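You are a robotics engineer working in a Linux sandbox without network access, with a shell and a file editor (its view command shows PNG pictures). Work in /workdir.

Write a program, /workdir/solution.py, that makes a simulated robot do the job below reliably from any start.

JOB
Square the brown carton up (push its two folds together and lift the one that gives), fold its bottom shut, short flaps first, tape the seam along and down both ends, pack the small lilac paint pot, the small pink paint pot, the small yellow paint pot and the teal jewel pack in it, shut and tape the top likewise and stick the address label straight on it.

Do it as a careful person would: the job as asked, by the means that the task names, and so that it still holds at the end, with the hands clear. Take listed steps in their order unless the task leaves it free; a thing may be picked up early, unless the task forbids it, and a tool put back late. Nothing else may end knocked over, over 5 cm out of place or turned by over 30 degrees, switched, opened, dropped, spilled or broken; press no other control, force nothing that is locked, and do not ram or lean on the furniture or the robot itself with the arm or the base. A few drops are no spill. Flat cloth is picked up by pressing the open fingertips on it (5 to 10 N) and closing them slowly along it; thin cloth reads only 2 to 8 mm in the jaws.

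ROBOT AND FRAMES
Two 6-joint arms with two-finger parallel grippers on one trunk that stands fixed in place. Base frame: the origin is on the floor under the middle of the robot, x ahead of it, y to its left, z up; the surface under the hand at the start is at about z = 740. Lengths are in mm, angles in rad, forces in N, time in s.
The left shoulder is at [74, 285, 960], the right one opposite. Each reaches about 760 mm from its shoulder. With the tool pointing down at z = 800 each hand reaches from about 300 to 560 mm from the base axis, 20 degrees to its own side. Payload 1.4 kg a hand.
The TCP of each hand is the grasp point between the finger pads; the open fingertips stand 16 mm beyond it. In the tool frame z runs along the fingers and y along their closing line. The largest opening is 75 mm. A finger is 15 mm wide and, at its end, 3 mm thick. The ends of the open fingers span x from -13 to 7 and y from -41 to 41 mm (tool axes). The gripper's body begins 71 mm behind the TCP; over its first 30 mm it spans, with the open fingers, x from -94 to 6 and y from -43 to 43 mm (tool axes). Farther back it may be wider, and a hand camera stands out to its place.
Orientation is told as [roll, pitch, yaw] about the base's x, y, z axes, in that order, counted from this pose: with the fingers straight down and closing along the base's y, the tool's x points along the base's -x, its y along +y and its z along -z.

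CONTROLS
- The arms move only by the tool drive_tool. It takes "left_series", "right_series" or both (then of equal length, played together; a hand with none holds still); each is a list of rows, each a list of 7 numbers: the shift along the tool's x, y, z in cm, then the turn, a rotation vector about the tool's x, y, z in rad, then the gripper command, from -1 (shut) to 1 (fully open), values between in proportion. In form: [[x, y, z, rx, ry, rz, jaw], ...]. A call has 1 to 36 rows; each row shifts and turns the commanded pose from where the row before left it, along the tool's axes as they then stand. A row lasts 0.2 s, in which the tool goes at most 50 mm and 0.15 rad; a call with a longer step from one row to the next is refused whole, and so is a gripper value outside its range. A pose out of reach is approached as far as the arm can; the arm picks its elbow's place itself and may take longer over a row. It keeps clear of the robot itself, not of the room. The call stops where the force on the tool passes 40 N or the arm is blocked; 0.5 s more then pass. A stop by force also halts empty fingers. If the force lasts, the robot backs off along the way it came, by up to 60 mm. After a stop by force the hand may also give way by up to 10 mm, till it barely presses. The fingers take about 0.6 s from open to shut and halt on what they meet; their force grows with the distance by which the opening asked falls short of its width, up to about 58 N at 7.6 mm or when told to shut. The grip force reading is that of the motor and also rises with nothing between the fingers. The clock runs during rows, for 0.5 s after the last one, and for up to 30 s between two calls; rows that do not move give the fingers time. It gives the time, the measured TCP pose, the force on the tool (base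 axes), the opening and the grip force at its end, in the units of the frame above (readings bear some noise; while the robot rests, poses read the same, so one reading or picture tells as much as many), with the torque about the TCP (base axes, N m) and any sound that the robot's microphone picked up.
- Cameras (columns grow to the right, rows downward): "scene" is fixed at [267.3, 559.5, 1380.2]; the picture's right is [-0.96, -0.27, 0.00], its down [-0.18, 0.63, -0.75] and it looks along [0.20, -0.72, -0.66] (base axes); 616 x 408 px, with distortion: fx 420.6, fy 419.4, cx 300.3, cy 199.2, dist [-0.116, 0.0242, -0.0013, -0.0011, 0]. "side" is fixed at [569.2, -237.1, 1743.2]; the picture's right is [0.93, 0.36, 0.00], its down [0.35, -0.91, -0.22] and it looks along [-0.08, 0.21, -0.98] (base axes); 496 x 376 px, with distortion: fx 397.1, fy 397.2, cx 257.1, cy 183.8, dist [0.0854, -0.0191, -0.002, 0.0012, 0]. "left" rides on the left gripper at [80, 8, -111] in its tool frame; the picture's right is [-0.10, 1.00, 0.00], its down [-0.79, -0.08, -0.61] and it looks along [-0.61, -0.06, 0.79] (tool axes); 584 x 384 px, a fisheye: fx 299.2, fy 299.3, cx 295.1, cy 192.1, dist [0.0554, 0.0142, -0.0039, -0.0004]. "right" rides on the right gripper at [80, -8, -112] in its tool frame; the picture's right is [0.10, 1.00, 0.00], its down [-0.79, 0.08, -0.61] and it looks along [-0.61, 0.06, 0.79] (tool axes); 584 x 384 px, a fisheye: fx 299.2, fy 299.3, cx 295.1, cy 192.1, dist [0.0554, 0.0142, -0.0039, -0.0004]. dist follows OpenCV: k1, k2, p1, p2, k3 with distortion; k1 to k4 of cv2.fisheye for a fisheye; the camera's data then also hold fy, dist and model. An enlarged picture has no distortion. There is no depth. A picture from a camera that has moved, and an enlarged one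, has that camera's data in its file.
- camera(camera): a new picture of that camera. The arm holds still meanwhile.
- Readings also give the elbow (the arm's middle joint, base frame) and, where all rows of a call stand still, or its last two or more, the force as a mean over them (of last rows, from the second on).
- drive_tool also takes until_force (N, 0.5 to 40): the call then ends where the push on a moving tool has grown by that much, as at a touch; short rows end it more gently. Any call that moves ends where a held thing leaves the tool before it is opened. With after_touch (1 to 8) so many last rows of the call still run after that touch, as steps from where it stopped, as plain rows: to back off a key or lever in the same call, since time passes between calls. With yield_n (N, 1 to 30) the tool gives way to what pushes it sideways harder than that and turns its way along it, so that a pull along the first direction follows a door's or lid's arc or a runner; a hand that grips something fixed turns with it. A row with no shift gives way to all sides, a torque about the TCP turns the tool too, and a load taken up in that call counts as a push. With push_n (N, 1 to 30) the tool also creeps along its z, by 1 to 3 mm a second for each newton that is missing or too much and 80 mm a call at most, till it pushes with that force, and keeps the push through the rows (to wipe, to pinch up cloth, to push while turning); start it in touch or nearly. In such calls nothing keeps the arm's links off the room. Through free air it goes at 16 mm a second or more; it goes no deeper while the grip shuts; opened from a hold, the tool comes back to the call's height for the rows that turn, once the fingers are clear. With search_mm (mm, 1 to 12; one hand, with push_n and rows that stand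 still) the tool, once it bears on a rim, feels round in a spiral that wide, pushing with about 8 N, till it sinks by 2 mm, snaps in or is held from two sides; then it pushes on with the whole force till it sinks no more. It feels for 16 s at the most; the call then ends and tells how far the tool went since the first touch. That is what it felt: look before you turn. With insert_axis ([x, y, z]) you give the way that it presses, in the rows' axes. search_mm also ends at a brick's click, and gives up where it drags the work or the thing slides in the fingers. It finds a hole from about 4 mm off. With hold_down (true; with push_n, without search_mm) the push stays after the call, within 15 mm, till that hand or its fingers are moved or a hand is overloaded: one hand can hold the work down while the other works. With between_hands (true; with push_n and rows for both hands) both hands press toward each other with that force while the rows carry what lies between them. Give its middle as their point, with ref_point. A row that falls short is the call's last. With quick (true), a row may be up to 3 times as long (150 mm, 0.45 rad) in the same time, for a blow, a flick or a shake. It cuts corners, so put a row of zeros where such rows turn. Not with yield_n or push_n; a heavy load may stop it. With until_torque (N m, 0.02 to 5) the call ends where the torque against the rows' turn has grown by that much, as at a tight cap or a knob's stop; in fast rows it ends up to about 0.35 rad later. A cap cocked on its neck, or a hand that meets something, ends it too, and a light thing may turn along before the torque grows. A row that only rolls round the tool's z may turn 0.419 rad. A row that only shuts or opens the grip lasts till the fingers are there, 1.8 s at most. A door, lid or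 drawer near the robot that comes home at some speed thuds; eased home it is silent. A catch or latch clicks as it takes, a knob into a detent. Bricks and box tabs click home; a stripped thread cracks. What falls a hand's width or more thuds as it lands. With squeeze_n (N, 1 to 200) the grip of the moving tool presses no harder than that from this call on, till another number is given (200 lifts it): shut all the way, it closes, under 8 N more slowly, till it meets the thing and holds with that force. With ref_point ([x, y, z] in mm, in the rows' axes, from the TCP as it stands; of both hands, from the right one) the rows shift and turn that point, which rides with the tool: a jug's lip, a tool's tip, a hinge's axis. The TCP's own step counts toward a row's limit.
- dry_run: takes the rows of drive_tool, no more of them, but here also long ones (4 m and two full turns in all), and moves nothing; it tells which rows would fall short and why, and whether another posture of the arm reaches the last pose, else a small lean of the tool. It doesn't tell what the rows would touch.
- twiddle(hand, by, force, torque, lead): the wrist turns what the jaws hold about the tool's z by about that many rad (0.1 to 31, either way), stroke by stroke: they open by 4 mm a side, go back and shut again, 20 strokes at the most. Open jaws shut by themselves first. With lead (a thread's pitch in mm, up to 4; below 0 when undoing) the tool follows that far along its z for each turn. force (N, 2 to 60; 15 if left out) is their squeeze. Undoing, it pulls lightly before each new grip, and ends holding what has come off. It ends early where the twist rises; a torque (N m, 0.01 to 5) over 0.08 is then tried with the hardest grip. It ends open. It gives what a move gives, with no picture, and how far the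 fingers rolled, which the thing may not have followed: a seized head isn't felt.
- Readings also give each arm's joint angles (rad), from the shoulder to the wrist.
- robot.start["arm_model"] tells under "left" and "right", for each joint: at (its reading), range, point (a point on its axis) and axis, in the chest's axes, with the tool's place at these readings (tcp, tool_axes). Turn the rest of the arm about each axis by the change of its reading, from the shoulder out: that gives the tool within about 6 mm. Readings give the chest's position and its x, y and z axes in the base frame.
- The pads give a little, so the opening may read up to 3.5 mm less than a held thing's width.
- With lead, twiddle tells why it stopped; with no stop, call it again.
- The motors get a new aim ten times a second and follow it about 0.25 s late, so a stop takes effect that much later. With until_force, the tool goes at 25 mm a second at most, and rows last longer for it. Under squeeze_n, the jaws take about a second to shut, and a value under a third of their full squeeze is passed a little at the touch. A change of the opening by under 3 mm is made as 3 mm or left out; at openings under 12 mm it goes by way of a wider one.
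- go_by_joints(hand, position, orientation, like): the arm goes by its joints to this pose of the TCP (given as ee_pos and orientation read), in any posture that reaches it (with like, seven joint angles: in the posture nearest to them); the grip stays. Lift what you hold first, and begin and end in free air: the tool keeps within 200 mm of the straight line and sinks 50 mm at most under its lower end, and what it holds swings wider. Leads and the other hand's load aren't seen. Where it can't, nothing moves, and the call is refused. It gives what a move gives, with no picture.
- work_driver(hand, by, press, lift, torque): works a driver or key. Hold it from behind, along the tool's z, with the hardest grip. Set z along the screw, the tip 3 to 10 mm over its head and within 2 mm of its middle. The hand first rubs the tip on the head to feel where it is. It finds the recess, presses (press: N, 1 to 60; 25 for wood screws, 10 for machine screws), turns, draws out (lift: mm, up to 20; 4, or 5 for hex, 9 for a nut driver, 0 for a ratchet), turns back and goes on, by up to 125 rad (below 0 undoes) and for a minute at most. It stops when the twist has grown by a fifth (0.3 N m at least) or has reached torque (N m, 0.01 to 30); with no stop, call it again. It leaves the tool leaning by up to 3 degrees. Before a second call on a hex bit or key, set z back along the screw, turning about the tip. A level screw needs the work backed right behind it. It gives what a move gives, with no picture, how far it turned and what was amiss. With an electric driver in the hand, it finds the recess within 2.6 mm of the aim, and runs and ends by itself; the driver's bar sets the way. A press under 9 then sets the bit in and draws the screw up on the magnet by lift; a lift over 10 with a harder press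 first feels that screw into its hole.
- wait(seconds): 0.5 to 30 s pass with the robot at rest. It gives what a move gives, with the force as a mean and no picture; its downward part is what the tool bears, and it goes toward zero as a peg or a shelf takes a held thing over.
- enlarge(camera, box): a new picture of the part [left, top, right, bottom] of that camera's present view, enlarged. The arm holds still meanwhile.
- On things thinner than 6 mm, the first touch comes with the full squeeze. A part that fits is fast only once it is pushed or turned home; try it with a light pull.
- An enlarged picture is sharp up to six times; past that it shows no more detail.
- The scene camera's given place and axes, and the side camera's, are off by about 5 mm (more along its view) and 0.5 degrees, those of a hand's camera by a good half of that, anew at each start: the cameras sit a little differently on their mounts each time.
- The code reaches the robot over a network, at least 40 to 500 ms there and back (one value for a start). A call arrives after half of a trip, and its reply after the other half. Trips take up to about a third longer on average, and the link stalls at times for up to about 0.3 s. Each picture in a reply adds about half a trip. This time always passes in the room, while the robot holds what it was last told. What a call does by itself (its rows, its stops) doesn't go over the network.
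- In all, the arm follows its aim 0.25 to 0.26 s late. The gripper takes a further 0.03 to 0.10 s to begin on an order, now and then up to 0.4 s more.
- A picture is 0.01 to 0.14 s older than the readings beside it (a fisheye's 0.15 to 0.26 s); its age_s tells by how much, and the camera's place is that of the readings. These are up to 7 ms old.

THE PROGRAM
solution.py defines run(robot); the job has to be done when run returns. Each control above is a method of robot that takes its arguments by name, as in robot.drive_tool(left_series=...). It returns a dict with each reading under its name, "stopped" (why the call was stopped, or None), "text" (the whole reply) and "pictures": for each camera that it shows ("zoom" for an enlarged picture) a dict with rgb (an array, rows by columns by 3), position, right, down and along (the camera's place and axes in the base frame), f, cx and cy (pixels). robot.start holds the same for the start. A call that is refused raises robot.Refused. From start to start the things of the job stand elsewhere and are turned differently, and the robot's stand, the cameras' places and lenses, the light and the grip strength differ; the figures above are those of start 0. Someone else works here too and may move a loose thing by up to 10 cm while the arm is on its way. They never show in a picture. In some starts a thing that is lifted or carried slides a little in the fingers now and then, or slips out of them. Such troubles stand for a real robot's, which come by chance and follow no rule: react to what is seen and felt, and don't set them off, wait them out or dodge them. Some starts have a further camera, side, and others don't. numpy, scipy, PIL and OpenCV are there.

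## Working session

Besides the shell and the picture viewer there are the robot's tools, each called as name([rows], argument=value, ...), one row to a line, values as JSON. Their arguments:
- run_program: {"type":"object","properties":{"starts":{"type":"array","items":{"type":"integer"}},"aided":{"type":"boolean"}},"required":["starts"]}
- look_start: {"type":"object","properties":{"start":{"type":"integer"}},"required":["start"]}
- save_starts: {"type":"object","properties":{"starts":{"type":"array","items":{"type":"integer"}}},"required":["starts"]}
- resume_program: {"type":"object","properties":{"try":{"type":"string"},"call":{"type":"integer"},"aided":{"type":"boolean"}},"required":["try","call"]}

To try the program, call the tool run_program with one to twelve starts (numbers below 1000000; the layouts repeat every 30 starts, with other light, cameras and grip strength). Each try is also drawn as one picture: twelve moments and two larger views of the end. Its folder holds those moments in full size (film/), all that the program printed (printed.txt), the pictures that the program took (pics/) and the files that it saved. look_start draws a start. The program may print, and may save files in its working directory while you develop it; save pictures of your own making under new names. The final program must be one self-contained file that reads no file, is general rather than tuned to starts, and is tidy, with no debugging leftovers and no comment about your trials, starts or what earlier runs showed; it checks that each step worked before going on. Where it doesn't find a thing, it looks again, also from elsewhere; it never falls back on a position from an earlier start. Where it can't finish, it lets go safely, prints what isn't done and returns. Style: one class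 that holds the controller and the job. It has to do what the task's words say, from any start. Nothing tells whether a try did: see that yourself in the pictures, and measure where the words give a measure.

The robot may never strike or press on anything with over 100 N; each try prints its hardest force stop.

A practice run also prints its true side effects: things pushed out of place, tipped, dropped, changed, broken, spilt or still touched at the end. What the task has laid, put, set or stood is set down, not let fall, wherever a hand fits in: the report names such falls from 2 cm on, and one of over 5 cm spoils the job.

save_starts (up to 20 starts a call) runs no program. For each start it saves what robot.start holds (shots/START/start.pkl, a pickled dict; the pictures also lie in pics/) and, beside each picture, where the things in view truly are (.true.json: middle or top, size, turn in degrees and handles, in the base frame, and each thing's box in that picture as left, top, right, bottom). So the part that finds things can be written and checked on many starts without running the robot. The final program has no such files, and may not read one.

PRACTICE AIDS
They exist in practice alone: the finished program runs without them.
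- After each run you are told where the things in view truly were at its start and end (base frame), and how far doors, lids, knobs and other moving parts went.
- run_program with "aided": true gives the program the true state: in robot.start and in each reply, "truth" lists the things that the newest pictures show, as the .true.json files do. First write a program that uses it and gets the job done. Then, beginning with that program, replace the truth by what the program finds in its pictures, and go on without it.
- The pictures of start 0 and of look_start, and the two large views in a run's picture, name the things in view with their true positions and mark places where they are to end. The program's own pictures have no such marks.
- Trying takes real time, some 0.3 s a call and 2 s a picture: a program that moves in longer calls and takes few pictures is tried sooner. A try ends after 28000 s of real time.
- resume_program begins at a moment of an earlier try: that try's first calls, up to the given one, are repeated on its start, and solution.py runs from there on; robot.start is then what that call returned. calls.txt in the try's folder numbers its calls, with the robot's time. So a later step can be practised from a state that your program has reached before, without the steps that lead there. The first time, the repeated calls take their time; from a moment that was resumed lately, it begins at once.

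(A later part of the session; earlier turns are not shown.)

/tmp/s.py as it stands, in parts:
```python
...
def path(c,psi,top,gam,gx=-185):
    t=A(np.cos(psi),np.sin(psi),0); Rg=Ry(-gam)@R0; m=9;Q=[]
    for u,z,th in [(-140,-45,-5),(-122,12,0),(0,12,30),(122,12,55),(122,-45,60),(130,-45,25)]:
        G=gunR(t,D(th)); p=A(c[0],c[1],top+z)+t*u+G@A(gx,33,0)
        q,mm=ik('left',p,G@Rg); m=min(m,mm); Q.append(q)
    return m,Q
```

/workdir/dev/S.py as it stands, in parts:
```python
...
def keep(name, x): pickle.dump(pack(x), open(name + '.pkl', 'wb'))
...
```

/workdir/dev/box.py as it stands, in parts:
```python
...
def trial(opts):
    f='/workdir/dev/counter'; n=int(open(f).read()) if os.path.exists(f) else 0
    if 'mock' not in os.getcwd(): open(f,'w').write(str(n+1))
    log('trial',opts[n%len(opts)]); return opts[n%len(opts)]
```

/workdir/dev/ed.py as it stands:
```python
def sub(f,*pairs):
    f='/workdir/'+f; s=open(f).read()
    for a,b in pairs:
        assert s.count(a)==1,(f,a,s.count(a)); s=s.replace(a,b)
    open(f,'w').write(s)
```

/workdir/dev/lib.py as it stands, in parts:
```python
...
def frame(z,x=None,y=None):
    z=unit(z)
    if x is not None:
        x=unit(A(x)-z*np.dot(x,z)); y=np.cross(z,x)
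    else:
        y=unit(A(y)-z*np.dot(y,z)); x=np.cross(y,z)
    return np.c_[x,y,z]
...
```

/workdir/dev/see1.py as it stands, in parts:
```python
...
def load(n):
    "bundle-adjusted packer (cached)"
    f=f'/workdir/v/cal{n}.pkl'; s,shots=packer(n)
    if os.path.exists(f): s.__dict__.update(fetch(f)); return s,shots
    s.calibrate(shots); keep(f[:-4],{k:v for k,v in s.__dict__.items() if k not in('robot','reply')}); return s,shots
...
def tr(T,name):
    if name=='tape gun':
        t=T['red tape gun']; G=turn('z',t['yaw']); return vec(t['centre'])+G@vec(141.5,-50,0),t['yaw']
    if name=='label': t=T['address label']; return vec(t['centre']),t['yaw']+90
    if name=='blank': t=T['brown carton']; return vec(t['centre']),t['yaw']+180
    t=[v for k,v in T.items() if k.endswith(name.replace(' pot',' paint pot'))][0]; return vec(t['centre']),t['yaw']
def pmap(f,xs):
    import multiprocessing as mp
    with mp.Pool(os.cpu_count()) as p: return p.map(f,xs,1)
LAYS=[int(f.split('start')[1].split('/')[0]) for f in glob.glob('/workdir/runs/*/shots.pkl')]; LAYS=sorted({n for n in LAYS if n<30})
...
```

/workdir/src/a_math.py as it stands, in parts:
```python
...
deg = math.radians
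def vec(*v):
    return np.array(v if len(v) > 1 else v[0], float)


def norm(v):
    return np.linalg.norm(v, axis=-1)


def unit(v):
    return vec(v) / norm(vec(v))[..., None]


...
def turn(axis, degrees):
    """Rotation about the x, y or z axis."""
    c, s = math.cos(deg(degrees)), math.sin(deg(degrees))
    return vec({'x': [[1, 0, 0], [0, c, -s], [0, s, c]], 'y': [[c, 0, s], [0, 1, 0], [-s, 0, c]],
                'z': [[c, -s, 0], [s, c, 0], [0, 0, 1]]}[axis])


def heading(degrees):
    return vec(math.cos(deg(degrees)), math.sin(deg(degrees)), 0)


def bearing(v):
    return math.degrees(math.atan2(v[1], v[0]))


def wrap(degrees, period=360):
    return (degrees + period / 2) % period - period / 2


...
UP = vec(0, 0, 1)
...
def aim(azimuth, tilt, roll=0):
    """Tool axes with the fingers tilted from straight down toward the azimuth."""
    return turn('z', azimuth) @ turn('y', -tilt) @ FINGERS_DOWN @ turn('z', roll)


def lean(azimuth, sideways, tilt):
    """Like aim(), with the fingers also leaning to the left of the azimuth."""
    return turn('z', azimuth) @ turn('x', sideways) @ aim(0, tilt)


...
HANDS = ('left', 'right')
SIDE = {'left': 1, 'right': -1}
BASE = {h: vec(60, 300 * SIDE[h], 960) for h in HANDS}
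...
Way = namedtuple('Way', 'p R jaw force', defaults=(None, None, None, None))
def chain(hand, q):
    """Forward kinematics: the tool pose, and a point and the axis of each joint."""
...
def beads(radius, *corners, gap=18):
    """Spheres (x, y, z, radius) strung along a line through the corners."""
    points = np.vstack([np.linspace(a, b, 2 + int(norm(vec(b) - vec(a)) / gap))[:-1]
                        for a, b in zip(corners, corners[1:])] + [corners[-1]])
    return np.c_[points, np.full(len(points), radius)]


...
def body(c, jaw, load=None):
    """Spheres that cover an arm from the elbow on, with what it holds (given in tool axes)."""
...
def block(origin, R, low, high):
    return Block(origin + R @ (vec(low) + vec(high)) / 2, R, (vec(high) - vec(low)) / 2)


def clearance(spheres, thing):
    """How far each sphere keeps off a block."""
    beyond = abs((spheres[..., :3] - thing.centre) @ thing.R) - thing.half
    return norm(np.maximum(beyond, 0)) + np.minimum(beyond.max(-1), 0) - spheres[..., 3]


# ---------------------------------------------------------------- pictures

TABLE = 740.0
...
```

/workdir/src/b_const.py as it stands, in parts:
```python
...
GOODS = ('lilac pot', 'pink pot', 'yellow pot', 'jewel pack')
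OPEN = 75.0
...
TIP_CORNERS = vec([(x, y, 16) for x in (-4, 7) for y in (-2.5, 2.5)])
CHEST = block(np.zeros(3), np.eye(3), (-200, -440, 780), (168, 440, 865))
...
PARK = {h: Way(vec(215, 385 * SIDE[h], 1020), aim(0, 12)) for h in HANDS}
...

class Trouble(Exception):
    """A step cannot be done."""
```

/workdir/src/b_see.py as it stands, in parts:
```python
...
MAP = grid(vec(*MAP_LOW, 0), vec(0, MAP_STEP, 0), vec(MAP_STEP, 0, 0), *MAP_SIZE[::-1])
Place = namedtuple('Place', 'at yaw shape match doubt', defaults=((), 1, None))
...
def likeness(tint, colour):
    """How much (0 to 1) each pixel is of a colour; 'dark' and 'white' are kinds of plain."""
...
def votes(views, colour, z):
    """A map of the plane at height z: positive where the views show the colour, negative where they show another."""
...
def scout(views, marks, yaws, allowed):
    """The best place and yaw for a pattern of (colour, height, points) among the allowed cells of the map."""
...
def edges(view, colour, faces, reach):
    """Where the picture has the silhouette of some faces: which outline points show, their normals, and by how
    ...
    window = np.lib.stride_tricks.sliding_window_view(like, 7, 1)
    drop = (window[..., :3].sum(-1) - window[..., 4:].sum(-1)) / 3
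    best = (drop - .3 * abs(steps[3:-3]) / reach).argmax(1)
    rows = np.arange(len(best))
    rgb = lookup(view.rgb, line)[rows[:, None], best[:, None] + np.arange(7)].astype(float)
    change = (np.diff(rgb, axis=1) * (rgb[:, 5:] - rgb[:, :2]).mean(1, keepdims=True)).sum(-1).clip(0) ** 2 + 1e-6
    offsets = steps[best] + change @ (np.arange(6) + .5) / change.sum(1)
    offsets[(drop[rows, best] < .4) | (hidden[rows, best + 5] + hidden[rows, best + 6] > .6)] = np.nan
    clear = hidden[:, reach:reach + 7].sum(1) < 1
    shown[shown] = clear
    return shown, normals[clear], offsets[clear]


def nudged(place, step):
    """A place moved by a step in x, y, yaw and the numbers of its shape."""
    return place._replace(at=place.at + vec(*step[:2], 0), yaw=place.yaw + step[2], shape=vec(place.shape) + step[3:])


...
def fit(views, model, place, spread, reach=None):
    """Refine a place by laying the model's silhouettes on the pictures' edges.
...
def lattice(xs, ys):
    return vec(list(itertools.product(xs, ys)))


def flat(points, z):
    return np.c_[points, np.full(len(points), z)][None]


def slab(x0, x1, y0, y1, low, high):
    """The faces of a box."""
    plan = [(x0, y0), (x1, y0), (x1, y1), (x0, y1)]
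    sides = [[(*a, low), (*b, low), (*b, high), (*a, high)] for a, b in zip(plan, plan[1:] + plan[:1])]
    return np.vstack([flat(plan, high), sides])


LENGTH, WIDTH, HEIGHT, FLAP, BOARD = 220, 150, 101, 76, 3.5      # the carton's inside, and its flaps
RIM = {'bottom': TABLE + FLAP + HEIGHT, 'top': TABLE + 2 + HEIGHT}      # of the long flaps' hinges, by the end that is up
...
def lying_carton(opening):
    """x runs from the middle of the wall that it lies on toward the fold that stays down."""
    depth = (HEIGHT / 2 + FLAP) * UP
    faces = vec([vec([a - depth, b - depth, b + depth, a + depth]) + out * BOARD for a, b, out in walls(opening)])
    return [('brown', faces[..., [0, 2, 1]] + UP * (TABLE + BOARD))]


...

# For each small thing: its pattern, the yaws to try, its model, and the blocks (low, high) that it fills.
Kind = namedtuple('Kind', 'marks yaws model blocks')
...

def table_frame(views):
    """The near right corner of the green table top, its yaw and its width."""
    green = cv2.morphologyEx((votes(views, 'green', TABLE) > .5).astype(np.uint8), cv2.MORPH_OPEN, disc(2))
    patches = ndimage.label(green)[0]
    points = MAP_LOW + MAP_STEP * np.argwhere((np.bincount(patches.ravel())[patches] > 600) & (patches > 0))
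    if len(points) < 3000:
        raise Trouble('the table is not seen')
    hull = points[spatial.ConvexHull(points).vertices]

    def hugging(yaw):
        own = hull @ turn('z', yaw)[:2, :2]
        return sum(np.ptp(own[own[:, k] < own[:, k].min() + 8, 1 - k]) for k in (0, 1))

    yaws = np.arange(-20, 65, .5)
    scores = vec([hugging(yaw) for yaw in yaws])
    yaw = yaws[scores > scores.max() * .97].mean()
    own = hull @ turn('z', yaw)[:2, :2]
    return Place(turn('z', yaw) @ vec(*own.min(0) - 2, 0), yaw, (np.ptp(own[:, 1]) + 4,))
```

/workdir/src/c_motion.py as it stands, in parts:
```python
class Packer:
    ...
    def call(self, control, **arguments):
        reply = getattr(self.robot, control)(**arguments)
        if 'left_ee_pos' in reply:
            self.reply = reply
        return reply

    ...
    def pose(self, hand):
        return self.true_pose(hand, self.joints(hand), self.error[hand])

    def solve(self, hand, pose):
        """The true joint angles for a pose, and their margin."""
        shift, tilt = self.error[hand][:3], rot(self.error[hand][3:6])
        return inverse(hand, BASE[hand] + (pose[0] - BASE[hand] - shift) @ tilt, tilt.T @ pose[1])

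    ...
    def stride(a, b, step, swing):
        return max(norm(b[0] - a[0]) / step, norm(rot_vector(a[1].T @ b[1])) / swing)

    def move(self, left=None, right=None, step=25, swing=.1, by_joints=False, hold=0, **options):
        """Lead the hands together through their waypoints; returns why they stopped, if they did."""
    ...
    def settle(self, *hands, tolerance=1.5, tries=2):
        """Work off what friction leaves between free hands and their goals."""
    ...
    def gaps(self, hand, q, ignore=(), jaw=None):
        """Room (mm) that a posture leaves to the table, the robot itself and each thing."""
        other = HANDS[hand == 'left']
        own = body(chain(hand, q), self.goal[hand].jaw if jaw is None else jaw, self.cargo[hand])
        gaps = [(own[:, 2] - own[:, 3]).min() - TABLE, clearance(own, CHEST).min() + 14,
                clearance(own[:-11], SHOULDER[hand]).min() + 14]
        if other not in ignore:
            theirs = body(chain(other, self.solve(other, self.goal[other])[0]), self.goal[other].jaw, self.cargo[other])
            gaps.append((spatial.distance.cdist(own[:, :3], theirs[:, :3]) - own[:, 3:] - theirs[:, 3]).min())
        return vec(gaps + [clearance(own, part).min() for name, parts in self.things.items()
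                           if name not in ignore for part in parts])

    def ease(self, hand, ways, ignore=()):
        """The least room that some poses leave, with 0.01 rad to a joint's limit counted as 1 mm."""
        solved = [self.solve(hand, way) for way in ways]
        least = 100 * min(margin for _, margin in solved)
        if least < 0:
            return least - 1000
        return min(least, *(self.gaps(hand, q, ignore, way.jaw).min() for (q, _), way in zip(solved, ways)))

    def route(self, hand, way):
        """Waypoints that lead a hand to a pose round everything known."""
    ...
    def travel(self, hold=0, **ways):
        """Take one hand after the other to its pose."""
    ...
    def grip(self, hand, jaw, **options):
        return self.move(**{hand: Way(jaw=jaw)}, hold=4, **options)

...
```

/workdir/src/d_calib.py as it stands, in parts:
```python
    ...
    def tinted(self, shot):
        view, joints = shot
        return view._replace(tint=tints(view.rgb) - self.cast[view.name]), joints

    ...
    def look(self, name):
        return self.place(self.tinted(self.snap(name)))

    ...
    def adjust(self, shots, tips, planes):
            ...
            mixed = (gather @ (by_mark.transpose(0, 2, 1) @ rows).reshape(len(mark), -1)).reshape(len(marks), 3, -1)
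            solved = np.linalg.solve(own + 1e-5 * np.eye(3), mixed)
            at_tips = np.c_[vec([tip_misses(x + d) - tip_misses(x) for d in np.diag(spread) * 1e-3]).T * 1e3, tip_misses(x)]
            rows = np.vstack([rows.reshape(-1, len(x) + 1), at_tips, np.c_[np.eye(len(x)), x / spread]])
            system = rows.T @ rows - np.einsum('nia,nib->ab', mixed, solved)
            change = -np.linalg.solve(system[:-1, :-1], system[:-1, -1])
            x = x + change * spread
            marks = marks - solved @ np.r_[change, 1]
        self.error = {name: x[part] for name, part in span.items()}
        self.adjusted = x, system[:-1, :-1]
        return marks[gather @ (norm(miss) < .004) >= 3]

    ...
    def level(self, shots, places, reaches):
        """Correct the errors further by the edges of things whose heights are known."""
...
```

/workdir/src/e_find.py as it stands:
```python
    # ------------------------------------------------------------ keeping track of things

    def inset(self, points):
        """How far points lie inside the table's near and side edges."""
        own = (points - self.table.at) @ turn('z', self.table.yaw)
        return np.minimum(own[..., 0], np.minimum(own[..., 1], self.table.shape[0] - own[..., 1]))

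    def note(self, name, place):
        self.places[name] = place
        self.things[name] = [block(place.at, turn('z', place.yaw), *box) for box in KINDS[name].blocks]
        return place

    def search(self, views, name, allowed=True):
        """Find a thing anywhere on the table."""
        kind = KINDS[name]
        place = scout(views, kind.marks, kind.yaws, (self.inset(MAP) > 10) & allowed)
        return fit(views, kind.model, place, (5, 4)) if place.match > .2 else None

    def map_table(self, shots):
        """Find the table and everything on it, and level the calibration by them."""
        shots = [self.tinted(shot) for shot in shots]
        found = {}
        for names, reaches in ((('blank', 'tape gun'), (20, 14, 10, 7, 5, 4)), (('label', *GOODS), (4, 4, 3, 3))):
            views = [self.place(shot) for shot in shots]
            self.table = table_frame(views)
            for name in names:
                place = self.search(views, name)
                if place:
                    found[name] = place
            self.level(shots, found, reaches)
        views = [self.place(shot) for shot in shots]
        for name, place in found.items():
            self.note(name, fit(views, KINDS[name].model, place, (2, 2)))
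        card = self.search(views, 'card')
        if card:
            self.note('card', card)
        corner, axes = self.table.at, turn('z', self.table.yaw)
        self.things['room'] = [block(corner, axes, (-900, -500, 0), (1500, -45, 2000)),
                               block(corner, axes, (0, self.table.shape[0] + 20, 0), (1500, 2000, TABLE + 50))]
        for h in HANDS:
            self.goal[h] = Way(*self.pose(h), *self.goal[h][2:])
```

```bash
cd /workdir; python3 - <<'E'
import sys; sys.path.insert(0,'dev')
from ed import sub
s=open('/workdir/src/b_see.py').read()
a=s.index("# For each small thing"); b=s.index("def table_frame")
s=s[:a]+'''def lying_blocks(opening):
    shift, rise = WIDTH * heading(180 - opening)[:2]
    return [((min(shift, 0) - 114, -127, TABLE), (max(shift, 0) + 114, 127, TABLE + 9 + rise))]


def standing_blocks(rim, opening, *flaps):
    shear, long, short = abs(heading(opening)[0]) * WIDTH / 2, heading(min(flaps[::2])), heading(min(flaps[1::2]))
    x, y = 114 + shear + FLAP * max(0, -short[1]), 79 + FLAP * max(0, -long[1])
    return [((-x, -y, TABLE), (x, y, rim + 2 + FLAP * max(0, long[0], short[0])))]


# For each kind of thing: its pattern, the yaws to try, its model, how far its yaw and shape may be off from one
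# look to the next, and the blocks (low, high) that it fills.
Kind = namedtuple('Kind', 'marks yaws model spread blocks')
KINDS = {f'{colour} pot': Kind([(colour, 778, ring(10)), ('white', 778, ring(20))], [0],
                               lambda colour=colour: [(colour, flat(ring(16, count=20), 778.5))], (.01,),
                               lambda: [((-21, -21, TABLE), (21, 21, 778))]) for colour in ('lilac', 'pink', 'yellow')}
KINDS['jewel pack'] = Kind(
    [('teal', 766, lattice((-31, 31), (-18, 0, 18))), ('teal', 750, lattice((-28, 0, 28), (-15, 15)))], range(0, 180, 10),
    lambda: [('teal', slab(-35, 35, -22.5, 22.5, TABLE, 766))], (8,), lambda: [((-35, -23, TABLE), (35, 23, 766))])
KINDS['label'] = Kind(
    [('white', 815, lattice((-52, -25, 0, 25, 52), (-33, 33))),
     ('dark', 815, np.vstack([lattice((-15, 20, 55), (-48, 48)), lattice([70], (-30, 0, 30))]))], range(-60, 80, 6),
    lambda: [('white', flat([(-58, -38.5), (58, -38.5), (58, 38.5), (-58, 38.5)], 815.5))], (4,),
    lambda: [((-36, -60, TABLE), (88, 60, 815)), ((-57, -38, 813), (0, 38, 816))])
KINDS['tape gun'] = Kind(
    [('red', 797, ring(24, -105, 60)), ('red', 772, lattice(range(-285, -170, 20), (28, 38)))], range(-40, 130, 4),
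    lambda: [('red', flat(ring(37, -105, 60, 20), 797)), ('red', slab(-293, -164.5, 23.5, 43.5, 752, 786))], (4,),
    lambda: [((-295, 22, TABLE), (-160, 44, 786)), ((-160, 5, TABLE), (-50, 114, 798)), ((-60, -13, TABLE), (13, 50, 795))])
KINDS['blank'] = Kind(
    [('brown', 748, lattice(range(-248, 110, 43), (-114, 0, 114))),
     ('green', TABLE, np.vstack([lattice(range(-248, 110, 43), (-140, 140)), lattice((-275, 125), range(-100, 101, 40))]))],
    range(30, 210, 4), lying_carton, (4, 3), lying_blocks)
KINDS['carton'] = Kind(None, None, standing_carton, (5, .01, 3, 8, 8, 8, 8), standing_blocks)
KINDS['card'] = Kind(
    [('white', 755, lattice([7], range(-200, 201, 40))), ('white', 960, lattice([150], range(-200, 201, 40))),
     ('green', TABLE, np.vstack([lattice([-12], range(-200, 201, 40)), lattice((0, 20), (-228, 228))]))], range(-40, 90, 3),
    lambda: [('white', vec([[(0, -213, 746), (168, -213, 983), (168, 213, 983), (0, 213, 746)]]))], (4,),
    lambda: [((x - 2, -214, TABLE), (175, 214, TABLE + 6 + (x + 28) * 1.41)) for x in range(0, 168, 28)])


def blocks_of(name, place):
    return [block(place.at, turn('z', place.yaw), *box) for box in KINDS[name].blocks(*place.shape)]


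'''+s[b:]
s=s.replace("faces[..., [0, 2, 1]] + UP * (TABLE + BOARD))","faces[..., [0, 2, 1]] + UP * (TABLE + BOARD + .8))")
s=s.replace("""    clear = hidden[:, reach:reach + 7].sum(1) < 1
""","""    clear = hidden[:, reach:reach + 7].sum(1) < 1
    if colour != 'white':
        clear &= likeness(tint[:, :reach + 2], 'white').mean(1) < .7
""")
open('/workdir/src/b_see.py','w').write(s)

sub('src/a_math.py',("""# ---------------------------------------------------------------- pictures
""",'''def shell(blocks):
    """Points, as spheres without a radius, all round some blocks."""
    rings = [(b, [(x, y, z) * b.half for x, y in ((1, 1), (1, -1), (-1, -1), (-1, 1), (1, 1))])
             for b in blocks for z in (-.9, 0, 1)]
    return np.vstack([np.c_[b.centre + ring[:, :3] @ b.R.T, ring[:, 3]]
                      for b, corners in rings for ring in [beads(0, *corners, gap=25)]])


# ---------------------------------------------------------------- pictures
'''))
sub('src/b_const.py',("class Trouble(Exception):",'''STILL = np.zeros(3)
AMPLE = 14                                              # mm of room that are enough for any move


def tip_at(point, R, force=STILL, jaw=0):
    return Way(vec(point) - 16 * R[:, 2], R, jaw, vec(force))


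def touch(point, R, toward, force=STILL, jaw=0):
    """The way whose fingertip bears on a face at the point, coming at it along toward."""
    weight = np.exp(TIP_CORNERS @ (toward @ R) / 1.5)
    return Way(vec(point) - R @ (weight @ TIP_CORNERS / weight.sum()), R, jaw, vec(force))


def shifted(way, shift, **changes):
    return way._replace(p=way.p + shift, **changes)


def carried(place, ways):
    """Ways given in a thing's frame, in the base frame."""
    G = turn('z', place.yaw)
    return [Way(place.at + G @ way.p, G @ way.R, way.jaw, G @ way.force) for way in ways]


class Trouble(Exception):'''))
sub('src/c_motion.py',
("""        gaps = [(own[:, 2] - own[:, 3]).min() - TABLE, clearance(own, CHEST).min() + 14,
""","""        tips = 'table' in ignore and (own[:, :3] - c.p) @ c.R[:, 2] > -55
        gaps = [(own[:, 2] - own[:, 3] + 15 * tips).min() - TABLE, clearance(own, CHEST).min() + 14,
"""),
("""        other = HANDS[hand == 'left']
        own = body(chain(hand, q), ""","""        other, c = HANDS[hand == 'left'], chain(hand, q)
        own = body(c, """),
("""        return vec(gaps + [clearance(own, part).min() for name, parts in self.things.items()
                           if name not in ignore for part in parts])
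""","""        return np.r_[gaps, room(own, [b for name, blocks in self.things.items() if name not in ignore for b in blocks])]
"""),
('''    def ease(self, hand, ways, ignore=()):
        """The least room that some poses leave, with 0.01 rad to a joint's limit counted as 1 mm."""
        solved = [self.solve(hand, way) for way in ways]
        least = 100 * min(margin for _, margin in solved)
        if least < 0:
            return least - 1000
        return min(least, *(self.gaps(hand, q, ignore, way.jaw).min() for (q, _), way in zip(solved, ways)))
''','''    def ease(self, hand, ways, ignore=(), floor=-math.inf):
        """The least room that some poses leave, with 0.01 rad to a joint's limit counted as 1 mm.

        It is not worked out in full once it falls to the floor.
        """
        least, postures = math.inf, []
        for way in ways:
            q, margin = self.solve(hand, way)
            least = min(least, 100 * margin - 100 * (margin < 0))
            postures.append(q)
            if least <= floor:
                return least
        for q, way in zip(postures, ways):
            least = min(least, self.gaps(hand, q, ignore, way.jaw).min())
            if least <= floor:
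                break
        return least
'''))
sub('src/a_math.py',('''def shell(blocks):''','''def room(spheres, blocks):
    """How far some spheres keep off each of some blocks."""
    if not blocks:
        return np.zeros(0)
    centre, R, half = (np.array(part) for part in zip(*blocks))
    beyond = abs((spheres[:, :3] - centre[:, None]) @ R) - half[:, None]
    outside = np.maximum(beyond, 0)
    return (np.sqrt((outside * outside).sum(-1)) + np.minimum(beyond.max(-1), 0) - spheres[:, 3]).min(1)


def shell(blocks):'''))

open('/workdir/src/e_find.py','w').write('''    # ------------------------------------------------------------ keeping track of things

    def inset(self, points):
        """How far points lie inside the table's near and side edges."""
        own = (points - self.table.at) @ turn('z', self.table.yaw)
        return np.minimum(own[..., 0], np.minimum(own[..., 1], self.table.shape[0] - own[..., 1]))

    def note(self, name, place):
        self.places[name], self.things[name] = place, blocks_of(name, place)
        return place

    def forget(self, name):
        self.things.pop(name, None)
        return self.places.pop(name)

    def search(self, views, name, allowed=True):
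        """Find a thing anywhere on the table."""
        kind = KINDS[name]
        place = scout(views, kind.marks, kind.yaws, (self.inset(MAP) > 10) & allowed)
        if place.match > (.2 if name == 'card' else .1):
            place = fit(views, kind.model, place._replace(shape=(2,) * (name == 'blank')), (5, *kind.spread))
            if place.match > (.15 if name in ('card', 'label') else .35):
                return place
        return None

    def map_table(self, shots):
        """Find the table and everything on it, and level the calibration by them."""
        shots, found = [self.tinted(shot) for shot in shots], {}
        for names, reaches in ((('blank', 'tape gun'), (20, 14, 10, 7, 5, 4)), (('label', *GOODS), (4, 4, 3, 3))):
            views = [self.place(shot) for shot in shots]
            self.table = table_frame(views)
            found.update((name, place) for name in names for place in [self.search(views, name)] if place)
            self.level(shots, found, reaches)
        views = [self.place(shot) for shot in shots]
        found['card'] = self.search(views, 'card')
        for name, place in found.items():
            if place:
                self.note(name, fit(views, KINDS[name].model, place, (2, *KINDS[name].spread)))
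        corner, axes, width = self.table.at, turn('z', self.table.yaw), self.table.shape[0]
        self.things['room'] = [block(corner, axes, (-900, -500, 0), (1500, -45, 2000))]
        beside = ((MAP - corner) @ axes)[(votes(views, 'teal', TABLE + 20) > .3) & (self.inset(MAP) < 0)]
        beside = beside[(beside[:, 0] > 0) & (beside[:, 1] > width)]
        if len(beside) > 100:
            low, high = np.percentile(beside, (1, 99), 0)
            self.things['room'].append(block(corner, axes, (*low[:2] - 10, 0), (*high[:2] + 10, TABLE + 45)))
        for h in HANDS:
            self.goal[h] = Way(*self.pose(h), *self.goal[h][2:])

    def pictures_of(self, point):
        """Views from the fixed cameras, and from the hand cameras that face a point."""
        names = list(self.fixed)
        for h in HANDS:
            (p, R), (offset, axes) = self.pose(h), self.mount[h]
            if unit(point - p - R @ offset) @ R @ axes[:, 2] > .55:
                names.append(h)
        return [self.look(name) for name in names]

    def watch(self, hand, point, distance, aside=0):
        """Take a hand to where its camera has a clear view of a point."""
        offset, axes = self.mount[hand]
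        ahead, ways = bearing(point - BASE[hand]) + aside, []
        for share, tilt, swing in itertools.product((1, .8, 1.25, 1.6), (25, 10, 40, 55, 0), (0, 20, -20, 40, -40)):
            R = aim(ahead - SIDE[hand] * swing, tilt)
            ways.append(Way(point - R @ (axes @ unit((0, -.3, 1)) * distance * share + offset), R, OPEN, STILL))
            if self.ease(hand, ways[-1:], floor=25) > 25:
                return self.travel(hold=4, **{hand: ways[-1]})
        return self.travel(hold=4, **{hand: PARK[hand]})

    def middle(self, name):
        blocks = self.things[name]
        return np.mean([b.centre for b in blocks], 0)

    def track(self, views, name):
        """A thing's place in some views: where it was last, or else near there. None if it is not made out."""
        kind, last = KINDS[name], self.places[name]

        def sure(place):
            return place and place.match > (.3 if name == 'label' else .5) and place.doubt[:2].max() < 1.5

        place = fit(views, kind.model, last, (6, *kind.spread))
        if not sure(place) and name in ('blank', 'carton'):
            starts = [nudged(last, np.r_[xy, yaw, np.zeros(len(last.shape))]) for yaw in (0, -22, 22)
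                      for xy in np.vstack([(0, 0), ring(50, count=6), ring(100, count=8)])]
            stiff = np.r_[30, 15, np.minimum(kind.spread[1:], 2)]
            place = max((fit(views, kind.model, start, stiff) for start in starts), key=lambda p: p.match)
            place = fit(views, kind.model, place, (6, *kind.spread))
        elif not sure(place):
            place = self.search(views, name, norm(MAP - last.at) < 260)
        return place if sure(place) else None

    def locate(self, name, hands=HANDS):
        """Measure a thing's place anew; where that fails, some hands go to look from elsewhere."""
        for aside in (0, 35, -35, None):
            place = self.track(self.pictures_of(self.middle(name)), name)
            if place:
                return self.note(name, place)
            if aside is not None:
                for h in hands:
                    self.watch(h, self.middle(name), 400, aside)
        raise Trouble(f'the {name} is not to be seen')

    def inspect(self, name, hands=HANDS):
        """Step back and measure a thing's place."""
        for h in hands:
            self.watch(h, self.middle(name), 400)
        return self.locate(name, hands)

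    def seek(self, name):
        """Look all over the right half of the table for a thing that has not been seen."""
        for x, y in ((200, 150), (400, 150), (120, 330), (300, 380), (150, 750), (400, 750)):
            point = self.table.at + turn('z', self.table.yaw) @ vec(x, y, TABLE)
            self.watch('right' if y < 500 else 'left', point, 330)
            place = self.search(self.pictures_of(point), name)
            if place:
                return self.note(name, place)
        raise Trouble(f'the {name} is nowhere to be seen')

''')

open('/workdir/src/f_plan.py','w').write('''    # ------------------------------------------------------------ planning
    # A recipe gives, for a hand and a style, some legs: lists of ways in the frame of the thing worked on.
    # A task holds a recipe and the styles to choose from for each hand that takes part.

    def styled(self, hand, place, recipe, styles, ignore, floor=-math.inf):
        """The legs of the first style that leaves a hand ample room, or else of the best, and that room."""
        best = None
        for style in styles:
            legs = [carried(place, leg) for leg in recipe(hand, *style)]
            value = self.ease(hand, sum(legs, []), ignore, floor)
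            if value > floor:
                best, floor = legs, value
            if floor >= AMPLE:
                break
        return best, floor

    def rehearse(self, name, place, tasks, ignore=(), floor=-math.inf):
        """The least room that some tasks leave with the thing at that place, and the spheres that the arms pass."""
        least, passed = math.inf, [np.zeros((0, 4))]
        for task in tasks:
            for h, (recipe, styles) in task.items():
                legs, value = self.styled(h, place, recipe, styles, (name, 'table', *HANDS, *ignore), floor)
                if legs is None:
                    return floor, None
                least = min(least, value)
                passed += [body(chain(h, self.solve(h, way)[0]), way.jaw, self.cargo[h]) for way in sum(legs, [])]
        return least, np.vstack(passed)

    def on_the_way(self, name, start, end, count=5):
        """The blocks of a thing at some places between two."""
        change = np.r_[(end.at - start.at)[:2], end.yaw - start.yaw, np.zeros(len(start.shape))]
        return [blocks_of(name, nudged(start, change * share)) for share in np.linspace(0, 1, count)]

    def choose_station(self, name, wishes, tasks, feet):
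        """The first wished-for place, or else the best, at which a thing stands firm and the tasks can be done."""
        now, best, floor = self.places[name], None, -math.inf
        fixtures = [CHEST] + [b for other, blocks in self.things.items() if other not in (name, *GOODS) for b in blocks]
        for place in wishes:
            footing = self.inset(place.at + feet @ turn('z', place.yaw).T).min()
            if footing <= floor:
                continue
            first, *rest = (room(shell(blocks), fixtures) for blocks in self.on_the_way(name, now, place))
            value = min(footing, rest[-1].min(), (np.min(rest, 0) - np.minimum(first, 5)).min() * 3 + AMPLE + 3)
            if value > floor:
                value = min(value, self.rehearse(name, place, tasks, GOODS, floor)[0])
            if value > floor:
                best, floor = place, value
            if floor >= AMPLE:
                break
        if floor < -12:
            raise Trouble(f'there is no room on the table to work on the {name}')
        return best

    def wishes(self, name, point, yaw, yaws, reach=130):
        """Places for a thing round a point and a yaw, the nearest first."""
        steps = np.arange(-reach, reach + 1, 26)
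        changes = sorted(itertools.product(steps, steps, yaws), key=lambda c: math.hypot(c[0], c[1], 3 * c[2]))
        return [self.places[name]._replace(at=vec(*point, 0) + vec(x, y, 0), yaw=yaw + swing)
                for x, y, swing in changes if math.hypot(x, y) <= reach]

    def approach(self, name, task, ignore=()):
        """Take the hands to the start of a task and look again from there; returns each hand's legs."""
        for _ in range(4):
            place, plan, styles = self.places[name], {}, {}
            for h, (recipe, choice) in task.items():
                plan[h], value = self.styled(h, place, recipe, choice, (name, 'table', *HANDS, *ignore))
                if value < -15:
                    raise Trouble(f'the {h} hand cannot get at the {name}')
            for h in HANDS:
                if h not in task and self.cargo[h] is None:
                    self.stand_by(h)
            self.travel(hold=4, **{h: legs[0][0] for h, legs in plan.items()})
            now = self.track(self.pictures_of(self.middle(name)), name)
            if now is None:
                now = self.inspect(name, [h for h in HANDS if self.cargo[h] is None])
                if norm(now.at - place.at) < 8 and abs(now.yaw - place.yaw) < 4:
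                    self.travel(**{h: legs[0][0] for h, legs in plan.items()})
            self.note(name, now)
            if norm(now.at - place.at) < 8 and abs(now.yaw - place.yaw) < 4:
                change = Place(now.at - turn('z', now.yaw - place.yaw) @ place.at, now.yaw - place.yaw)
                return {h: [carried(change, leg) for leg in legs] for h, legs in plan.items()}
        raise Trouble(f'the {name} does not stay put')

    def stand_by(self, hand):
        if self.stride(self.goal[hand], PARK[hand], 20, .2) > 1:
            self.travel(**{hand: PARK[hand]._replace(jaw=OPEN)})

    def follow(self, plan, leg, hands=HANDS, **options):
        """Play one leg of a plan."""
        return self.move(**{h: legs[leg] for h, legs in plan.items() if h in hands}, **options)

''')
E
cat > src/g_goods.py <<'E'
    # ------------------------------------------------------------ the goods

    @staticmethod
    def grasping(hand, name, azimuth, tilt, sideways=0):
        R = lean(azimuth, sideways, tilt)
        way = Way(UP * (757 if name == 'jewel pack' else 769), R, 64, STILL)
        above = shifted(way, UP * 55 - R[:, 2] * 15)
        return [above], [shifted(way, UP * 30)], [way], [shifted(way, UP * 22, jaw=0)]

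    def grasps(self, name, place):
        """The styles in which to take a thing, the most upright first."""
        ahead = bearing(place.at - BASE['right']) - place.yaw
        if name == 'jewel pack':
            square = ahead - wrap(ahead, 180)
            styles = itertools.product([square + d for d in (0, 15, -15, 30, -30)] + [square + 180], range(0, 61, 8), (0, 12, -12))
            cost = lambda azimuth, tilt, sideways: tilt + 1.5 * abs(wrap(azimuth, 180)) + 1.5 * abs(sideways)
        else:
            styles = itertools.product([ahead + d for d in range(-75, 76, 15)], range(0, 65, 6), [0])
            cost = lambda azimuth, tilt, sideways: tilt + .15 * abs(azimuth - ahead)
        return [(name, *style) for style in sorted(styles, key=lambda style: cost(*style))]

    def take(self, name, depth=0):
        """Pick up one of the goods; returns its place in the hand."""
        for _ in range(4):
            if name not in self.places:
                self.seek(name)
            self.stand_by('left')
            self.watch('right', self.middle(name), 230)
            place = self.locate(name, ['right'])
            task = {'right': (self.grasping, self.grasps(name, place))}
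            if depth < 2 and self.rehearse(name, place, [task])[0] < 3:
                self.make_room(self.rehearse(name, place, [task], GOODS)[1], [], depth + 1, spare=name)
            plan = self.approach(name, task)
            self.follow(plan, 1, step=15)
            self.settle('right')
            self.follow(plan, 2, step=8)
            self.settle('right', tries=1)
            self.grip('right', 0, squeeze_n=14)
            place, (p, R) = self.places[name], self.pose('right')
            if 36 < self.width('right') < 52:
                if name == 'jewel pack':
                    place = place._replace(yaw=place.yaw + wrap(bearing(R[:, 1]) - 90 - place.yaw, 180))
                middle = self.middle(name)
                hold = (middle - p) @ R * (1, 0, 1), R.T @ turn('z', place.yaw)
                outline = shell(blocks_of(name, place._replace(at=place.at * 0, yaw=0)))[:, :3] - UP * middle[2]
                self.cargo['right'] = np.c_[hold[0] + outline @ hold[1].T, np.zeros(len(outline))]
                self.things.pop(name)
                self.follow(plan, 3, step=8, hold=2)
                if self.holds(name):
                    return hold
            else:
                self.grip('right', 64)
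                self.follow(plan, 0, step=15)
        raise Trouble(f'the {name} does not come up')

    def holds(self, name):
        """Whether the right hand still has it; if not, it is taken to lie under the hand."""
        if self.width('right') > 30:
            return True
        self.cargo['right'] = None
        self.move(right=shifted(self.goal['right'], UP * 50, jaw=OPEN))
        self.note(name, self.places[name]._replace(at=self.goal['right'].p * (1, 1, 0)))
        return False

    def let_go(self, name, place):
        self.grip('right', 58)
        self.cargo['right'] = None
        self.note(name, place)

    def free_spots(self, name, passed, blocks, toward):
        """Places for one of the goods, out of the way of some spheres and blocks, the handiest first."""
        spots = MAP[::5, ::5].reshape(-1, 3)
        reach = norm((spots - BASE['right'])[:, :2])
        spots = spots[(self.inset(spots) > 42) & (reach > 200) & (reach < 620)]
        probes = np.c_[spots + UP * 760, np.full(len(spots), 42 if name == 'jewel pack' else 24)]
        others = [CHEST] + [b for other, parts in self.things.items() if other != name for b in parts]
        gap = np.min([clearance(probes, b) for b in others + blocks], 0)
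        low = passed[passed[:, 2] - passed[:, 3] < 800]
        if len(low):
            gap = np.minimum(gap, (spatial.distance.cdist(probes[:, :2], low[:, :2]) - low[:, 3]).min(1) - probes[:, 3])
        reach = norm((spots - BASE['right'])[:, :2])
        cost = (4 * np.maximum(55 - gap, 0) + 2 * np.maximum(reach - 440, 0) + 2 * np.maximum(290 - reach, 0)
                + 3 * np.maximum(270 - norm(spots - vec(*WORK, 0)), 0) + .2 * norm(spots - toward))
        return [spots[k] for k in np.argsort(cost) if gap[k] > 15][:60]

    def relocate(self, name, passed, blocks, depth=0):
        """Set one of the goods down elsewhere, within easy reach."""
        for _ in range(3):
            offset, axes = self.take(name, depth)
            old, R = self.places[name], self.pose('right')[1]
            height = blocks_of(name, old)[0].centre[2]

            def setting(hand, spot, swing):
                G = turn('z', bearing(spot - BASE[hand]) - bearing(old.at - BASE[hand]) + swing) @ R
                way = Way(spot + UP * height - G @ offset, G, 0, STILL)
                return [shifted(way, UP * 55)], [shifted(way, UP * 14)], [shifted(way, UP * 1.5)], [shifted(way, UP * 50, jaw=58)]

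            styles = itertools.product(self.free_spots(name, passed, blocks, old.at) + [old.at], (0, 30, -30, 60, -60))
            cargo, self.cargo['right'] = self.cargo['right'], None
            plan = {'right': self.styled('right', Place(STILL, 0), setting, styles, ('table', *HANDS))[0]}
            self.cargo['right'] = cargo
            if self.convey(name, plan['right'][0][0]):
                self.follow(plan, 1, step=12)
                self.settle('right', tries=1)
                self.follow(plan, 2, step=5)
                p, R = self.pose('right')
                self.let_go(name, Place((p + R @ offset) * (1, 1, 0), bearing(R @ axes[:, 0])))
                return self.follow(plan, 3, step=15)
        raise Trouble(f'the {name} keeps slipping')

    def convey(self, name, way):
        """Carry what the right hand holds to a pose; False if it is lost on the way."""
        self.move(right=shifted(self.goal['right'], UP * 35), step=12)
        for via in self.route('right', way):
            for _ in range(3):
                if not self.holds(name):
                    return False
                if not self.move(right=via, step=30, by_joints=True):
                    break
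        return self.holds(name)

    def make_room(self, passed, blocks, depth=0, spare=None):
        """Move those of the goods that stand in the way of some spheres and blocks."""
        for name in sorted(set(GOODS) & set(self.things), key=lambda n: norm(self.middle(n) - BASE['right'])):
            if name != spare and min(room(passed, self.things[name]).min(),
                                     room(shell(self.things[name]), blocks).min(initial=99)) < 10:
                self.relocate(name, passed, blocks, depth)

    def prepare(self, name, wishes, tasks, feet):
        """Choose where some tasks are to be done, and clear that place and the way there."""
        station = self.choose_station(name, wishes, tasks, feet)
        self.make_room(self.rehearse(name, station, tasks, GOODS)[1],
                       sum(self.on_the_way(name, self.places[name], station, 9), []))
        return station

E
cat > src/h_erect.py <<'E'
    # ------------------------------------------------------------ from the flat blank to a standing carton

    def slide_blank(self, station):
        """Press the open fingertips on the blank and draw it to its place."""
        for _ in range(4):
            place = self.places['blank']
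            if norm(station.at - place.at) < 12 and abs(station.yaw - place.yaw) < 4:
                return

            def sliding(hand, x, azimuth, tilt):
                way = touch((x, 15, 749), aim(azimuth, tilt), -UP, jaw=OPEN)
                start = self.places['blank']
                shift, swing = (station.at - start.at) @ turn('z', start.yaw), station.yaw - start.yaw
                drawn = [carried(Place(shift * share, swing * share), [way._replace(force=-12 * UP)])[0]
                         for share in (0, .33, .67, 1)]
                return ([shifted(way, 70 * UP)], [shifted(way, 15 * UP)], drawn[:1], drawn,
                        [drawn[-1]._replace(force=STILL), shifted(drawn[-1], 60 * UP, force=STILL)])

            styles = [(x, azimuth, tilt) for tilt in (15, 30, 45) for x in (-50, 10, 60) for azimuth in (-90, -120, -60, -150, -30)]
            hand = max(HANDS, key=lambda h: self.styled(h, place, sliding, styles, ('blank', 'table', *HANDS))[1])
            plan = self.approach('blank', {hand: (sliding, styles)})
            self.follow(plan, 1)
            self.settle(hand, tries=1)
            self.follow(plan, 2, step=6, hold=1)
            self.follow(plan, 3, step=10, swing=.05, hold=1)
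            self.follow(plan, 4, step=15)
            self.note('blank', station)
            self.inspect('blank')

    @staticmethod
    def squaring(hand, azimuth, tilt):
        """The left fingertip stops one fold; the open right fingers straddle the other, push it and lift it."""
        along = vec(1, 0, 0)

        def push(opening):
            diagonal = unit(vec(LENGTH + WIDTH * math.cos(deg(opening)), 0, -WIDTH * math.sin(deg(opening))))
            return diagonal * np.interp(opening, (8, 15, 25, 35, 50, 108), (19, 16, 11, 7.5, 5.5, 5))

        def stop(opening, share=1):
            R = lean(azimuth, -np.interp(opening, (50, 108), (25, 50)), tilt)
            return touch((116, 0, TABLE + 1), R, -UP, -along * push(opening)[0] * share - 3 * UP * share)

        def cradle(opening, force):
            R = lean(azimuth, 20, tilt)
            fold = vec(-110, 0, TABLE + BOARD) + (WIDTH + BOARD) * heading(180 - opening)[[0, 2, 1]]
            fold += BOARD * heading(180 - opening + 90 * (opening > 90))[[1, 2, 0]] * (-1, 0, 0) + BOARD * UP
            outer = fold + vec(min(7.5, 20.5 / math.tan(deg(opening))), 0, -20.5)
            outer[2] = max(outer[2], TABLE + 1)
            return touch(outer + 30 * turn('z', azimuth) @ turn('x', 20)[:, 1], R, -UP, force, 60)

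        openings = (5, 9, 15, 25, 35, 50, 65, 80, 95, 108)
        if hand == 'left':
            way, last = stop(2, 0), stop(108, 0)
            return ([shifted(way, vec(16, 0, 70))], [shifted(way, vec(12, 0, 12))],
                    [shifted(way, 12 * along), way, stop(2)], [stop(a) for a in openings],
                    [last, shifted(last, vec(45, 0, 25)), shifted(last, vec(110, 0, 130))])
        way, square = cradle(2, STILL), cradle(90, STILL)
        return ([shifted(way, vec(-14, 0, 70))], [shifted(way, vec(-12, 0, 14))],
                [shifted(way, -12 * along), way, cradle(2, push(2))], [cradle(a, push(a) - 2 * UP * (a > 20)) for a in openings],
                [cradle(108, (1, 0, -12))] * 3, [cradle(a, (1.5, 0, -push)) for a, push in ((118, 11), (128, 9), (133, 8))],
                [cradle(a, (0, 0, -2)) for a in (122, 108, 95)] + [shifted(square, vec(x, 0, z)) for x, z in ((-10, 6), (-45, 12), (-75, 50))])

    def square_up(self, task):
        """Raise the blank into a tube, and fold it on beyond square until it stays so."""
        for _ in range(4):
            plan = self.approach('blank', task)
            self.follow(plan, 1, step=15)
            self.settle(*HANDS)
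            self.follow(plan, 2, step=5, hold=1)
            self.follow(plan, 3, step=6)
            self.follow(plan, 4, step=12)
            self.follow(plan, 5, ['right'], step=6)
            for _ in range(2):
                self.call('wait', seconds=30)
            self.follow(plan, 6, ['right'], step=8)
            self.note('blank', self.places['blank']._replace(shape=(85,)))
            if self.inspect('blank').shape[0] > 76:
                return
        raise Trouble('the carton does not square up')

    def tipping(self, hand, azimuth, tilt):
        """Pinched near its bottom flaps and lifted, the tube swings down onto its top flaps."""
        side, opening = SIDE[hand], max(self.places['blank'].shape[0], 80)
        R, inward = lean(azimuth, -42 * side, tilt), vec(-side, 0, 0)

        def pinch(z, gap=0, force=5):
            return touch((side * (113.5 + gap) - 25 / math.tan(deg(opening)), 37, z), R, inward, force * inward)

        return ([pinch(860, 55, 0)], [pinch(772, 22, 0), pinch(768, 12, 0)], [pinch(768)],
                [pinch(z) for z in (800, 840, 880, 900, 912, 898)], [pinch(898, 0, 0), pinch(902, 45, 0), pinch(960, 75, 0)])

    def tip_up(self, task):
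        plan = self.approach('blank', task)
        self.follow(plan, 1, step=15)
        self.settle(*HANDS)
        self.follow(plan, 2, step=4, hold=2)
        self.follow(plan, 3, step=9, hold=2)
        self.follow(plan, 4, step=12)
        lying = self.forget('blank')
        self.note('carton', Place(lying.at + turn('z', lying.yaw) @ vec(-2, -12, 0), lying.yaw,
                                  (RIM['bottom'], 180 - lying.shape[0], 0, 0, 0, 0)))
        self.inspect('carton')

    def erect(self):
        squaring = {'left': (self.squaring, [(-90 + d, tilt) for tilt in (5, 20, 30) for d in (0, -20, 20)]),
                    'right': (self.squaring, [(-90, tilt) for tilt in (15, 25, 35, 45, 5)])}
        tipping = {h: (self.tipping, [(-90 + d, tilt) for tilt in (20, 30, 40, 5) for d in (0, -15, 15)]) for h in HANDS}
        blank, yaw = self.places['blank'], 95 + self.table.yaw / 2
        wishes = self.wishes('blank', WORK + vec(0, 10 + 2 * self.table.yaw), yaw, range(-24, 25, 8))
        if norm(blank.at - wishes[0].at) < 60 and abs(blank.yaw - yaw) < 20:
            wishes.insert(0, blank)
        feet = np.c_[np.vstack([lattice((-95, 95), (-105, 105)), [(-170, 0)]]), np.zeros(5)]
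        self.slide_blank(self.prepare('blank', wishes, [squaring, tipping], feet))
        self.square_up(squaring)
        self.tip_up(tipping)

E
python3 - <<'E'
import sys; sys.path.insert(0,'/workdir/dev')
from ed import sub
sub('src/b_const.py',("STILL = np.zeros(3)\n","WORK = vec(400, 20)                                     # where both arms work best\nSTILL = np.zeros(3)\n"))
sub('src/d_calib.py',("        self.error = {name: x[part] for name, part in span.items()}\n\n","        self.error = {name: x[part] for name, part in span.items()}\n\n"))
sub('dev/see1.py',("f'/workdir/v/cal{n}.pkl'","f'/workdir/v/cal{n}.pkl'"))
E
./build.sh x/cal.py; cat > dev/remap.py <<'E'
from see1 import *
def job(n):
    s,shots=load(n); s.places={}; s.things={}; t=time.process_time(); s.map_table(shots); o='%2d'%n; E=[]
    for k in ('blank','tape gun','label',*GOODS):
        if k not in s.places: o+=' %s MISSING'%k; continue
        try: P,y=tr(s.T,k)
        except Exception: continue
        p=s.places[k]; E.append([*(p.at-P)[:2],0 if 'pot' in k else wrap(p.yaw-y,180),p.match])
    E=vec(E); o+=f' gauge {np.median(E[:,:2],0)} rel {norm(E[:,:2]-np.median(E[:,:2],0))} yaw {E[:,2][[0,1,2,-1]]} m{E[:,3].min():.2f}'
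    for h in HANDS: s.goal[h]=PARK[h]._replace(jaw=OPEN,force=STILL)
    keep(f'/workdir/v/map{n}',{k:v for k,v in s.__dict__.items() if k not in('robot','reply')})
    c=s.places.get('card'); return o+(' C %.0f %.0f %.0f'%(*c.at[:2],c.yaw) if c else '')+' %d'%len(s.things['room'])
cv2.setNumThreads(1); print('\n'.join(pmap(job,[int(a) for a in sys.argv[1:]] or LAYS)))
E
cd v; export OMP_NUM_THREADS=1 OPENBLAS_NUM_THREADS=1; time python3 ../dev/remap.py
```

```text
 0 gauge [-0.7  2.4] rel [2.6 5.4 1.2 0.9 1.4 1.  0. ] yaw [ 0.8  0.8 -0.1 -0. ] m0.51 C 764 -108 4 2
 1 gauge [-2.3  2.9] rel [1.3 3.4 0.6 0.4 0.1 0.6 0.9] yaw [ 0.7  0.7 -0.4 -0.5] m0.49 C 706 -37 12 2
 2 gauge [-2.1 -3.9] rel [0.1 2.5 0.6 5.4 0.2 0.3 0.7] yaw [ 0.2 -0.3 -1.2  0.3] m0.54 C 620 -167 14 2
 3 gauge [1.3 2.4] rel [2.7 4.8 1.6 1.7 1.5 0.4 0.7] yaw [ 0.9  0.6 -0.6  0.7] m0.44 C 773 -50 15 2
 4 label MISSING lilac pot MISSING yellow pot MISSING jewel pack MISSING gauge [-9.3  1. ] rel [2.2 2.4 4.5] yaw [ 0.1 -0.3  0.   0. ] m0.75 C 772 257 61 2
 5 gauge [3.2 2.8] rel [2.2 6.2 1.4 1.6 0.5 0.2 0.7] yaw [0.3 1.1 0.2 0.9] m0.48 C 678 73 3 2
 6 label MISSING gauge [-6.6  0.6] rel [1.6 0.1 0.1 1.4 0.8 0.2] yaw [0.3 0.1 0.  1.2] m0.69 C 698 310 51 2
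 7 gauge [-6.3  3.7] rel [2.4 2.6 0.8 0.6 0.  1.4 2.4] yaw [ 0.7  0.3  0.5 -0.1] m0.46 C 733 44 1 2
 8 gauge [ 2.  -3.1] rel [0.3 4.4 0.9 0.5 1.2 0.8 0.5] yaw [ 0.6  0.4 -0.1 -1.2] m0.47 C 722 37 -13 2
 9 gauge [-4.2 -4. ] rel [0.8 2.1 1.3 2.7 0.9 1.  1. ] yaw [-0.2  0.  -1.2  0.6] m0.50 C 685 -156 1 2
10 jewel pack MISSING gauge [-1.8  2.3] rel [0.7 1.1 1.3 0.5 2.5 1.1] yaw [ 0.3  0.  -0.   0. ] m0.53 C 810 -54 -14 2
11 yellow pot MISSING gauge [-3.5 -2. ] rel [1.6 2.9 0.8 2.3 2.1 1.1] yaw [ 0.1 -0.5 -0.9 -0.7] m0.45 C 680 38 -14 2
12 gauge [-5.5 -2.4] rel [2.5 1.3 0.2 0.1 0.5 0.3 0.1] yaw [ 0.2 -0.2  0.1  1.4] m0.61 C 749 250 56 2
13 gauge [ 1.  -3.3] rel [2.3 3.7 2.  0.3 0.9 0.6 2.3] yaw [0.2 0.1 0.  0.4] m0.47 C 738 90 -16 2
15 gauge [ 2.1 -4.4] rel [1.2 1.  0.7 1.  1.1 0.2] yaw [ 0.9 -0.   0.   1.4] m0.53 1
24 gauge [-1.3  1.4] rel [2.4 5.2 1.5 1.1 0.6 0.5 0.4] yaw [ 1.1  0.5 -0.1 -0.3] m0.46 C 693 29 -17 2
real	1m25.015s
user	2m37.662s
sys	0m5.095s
```

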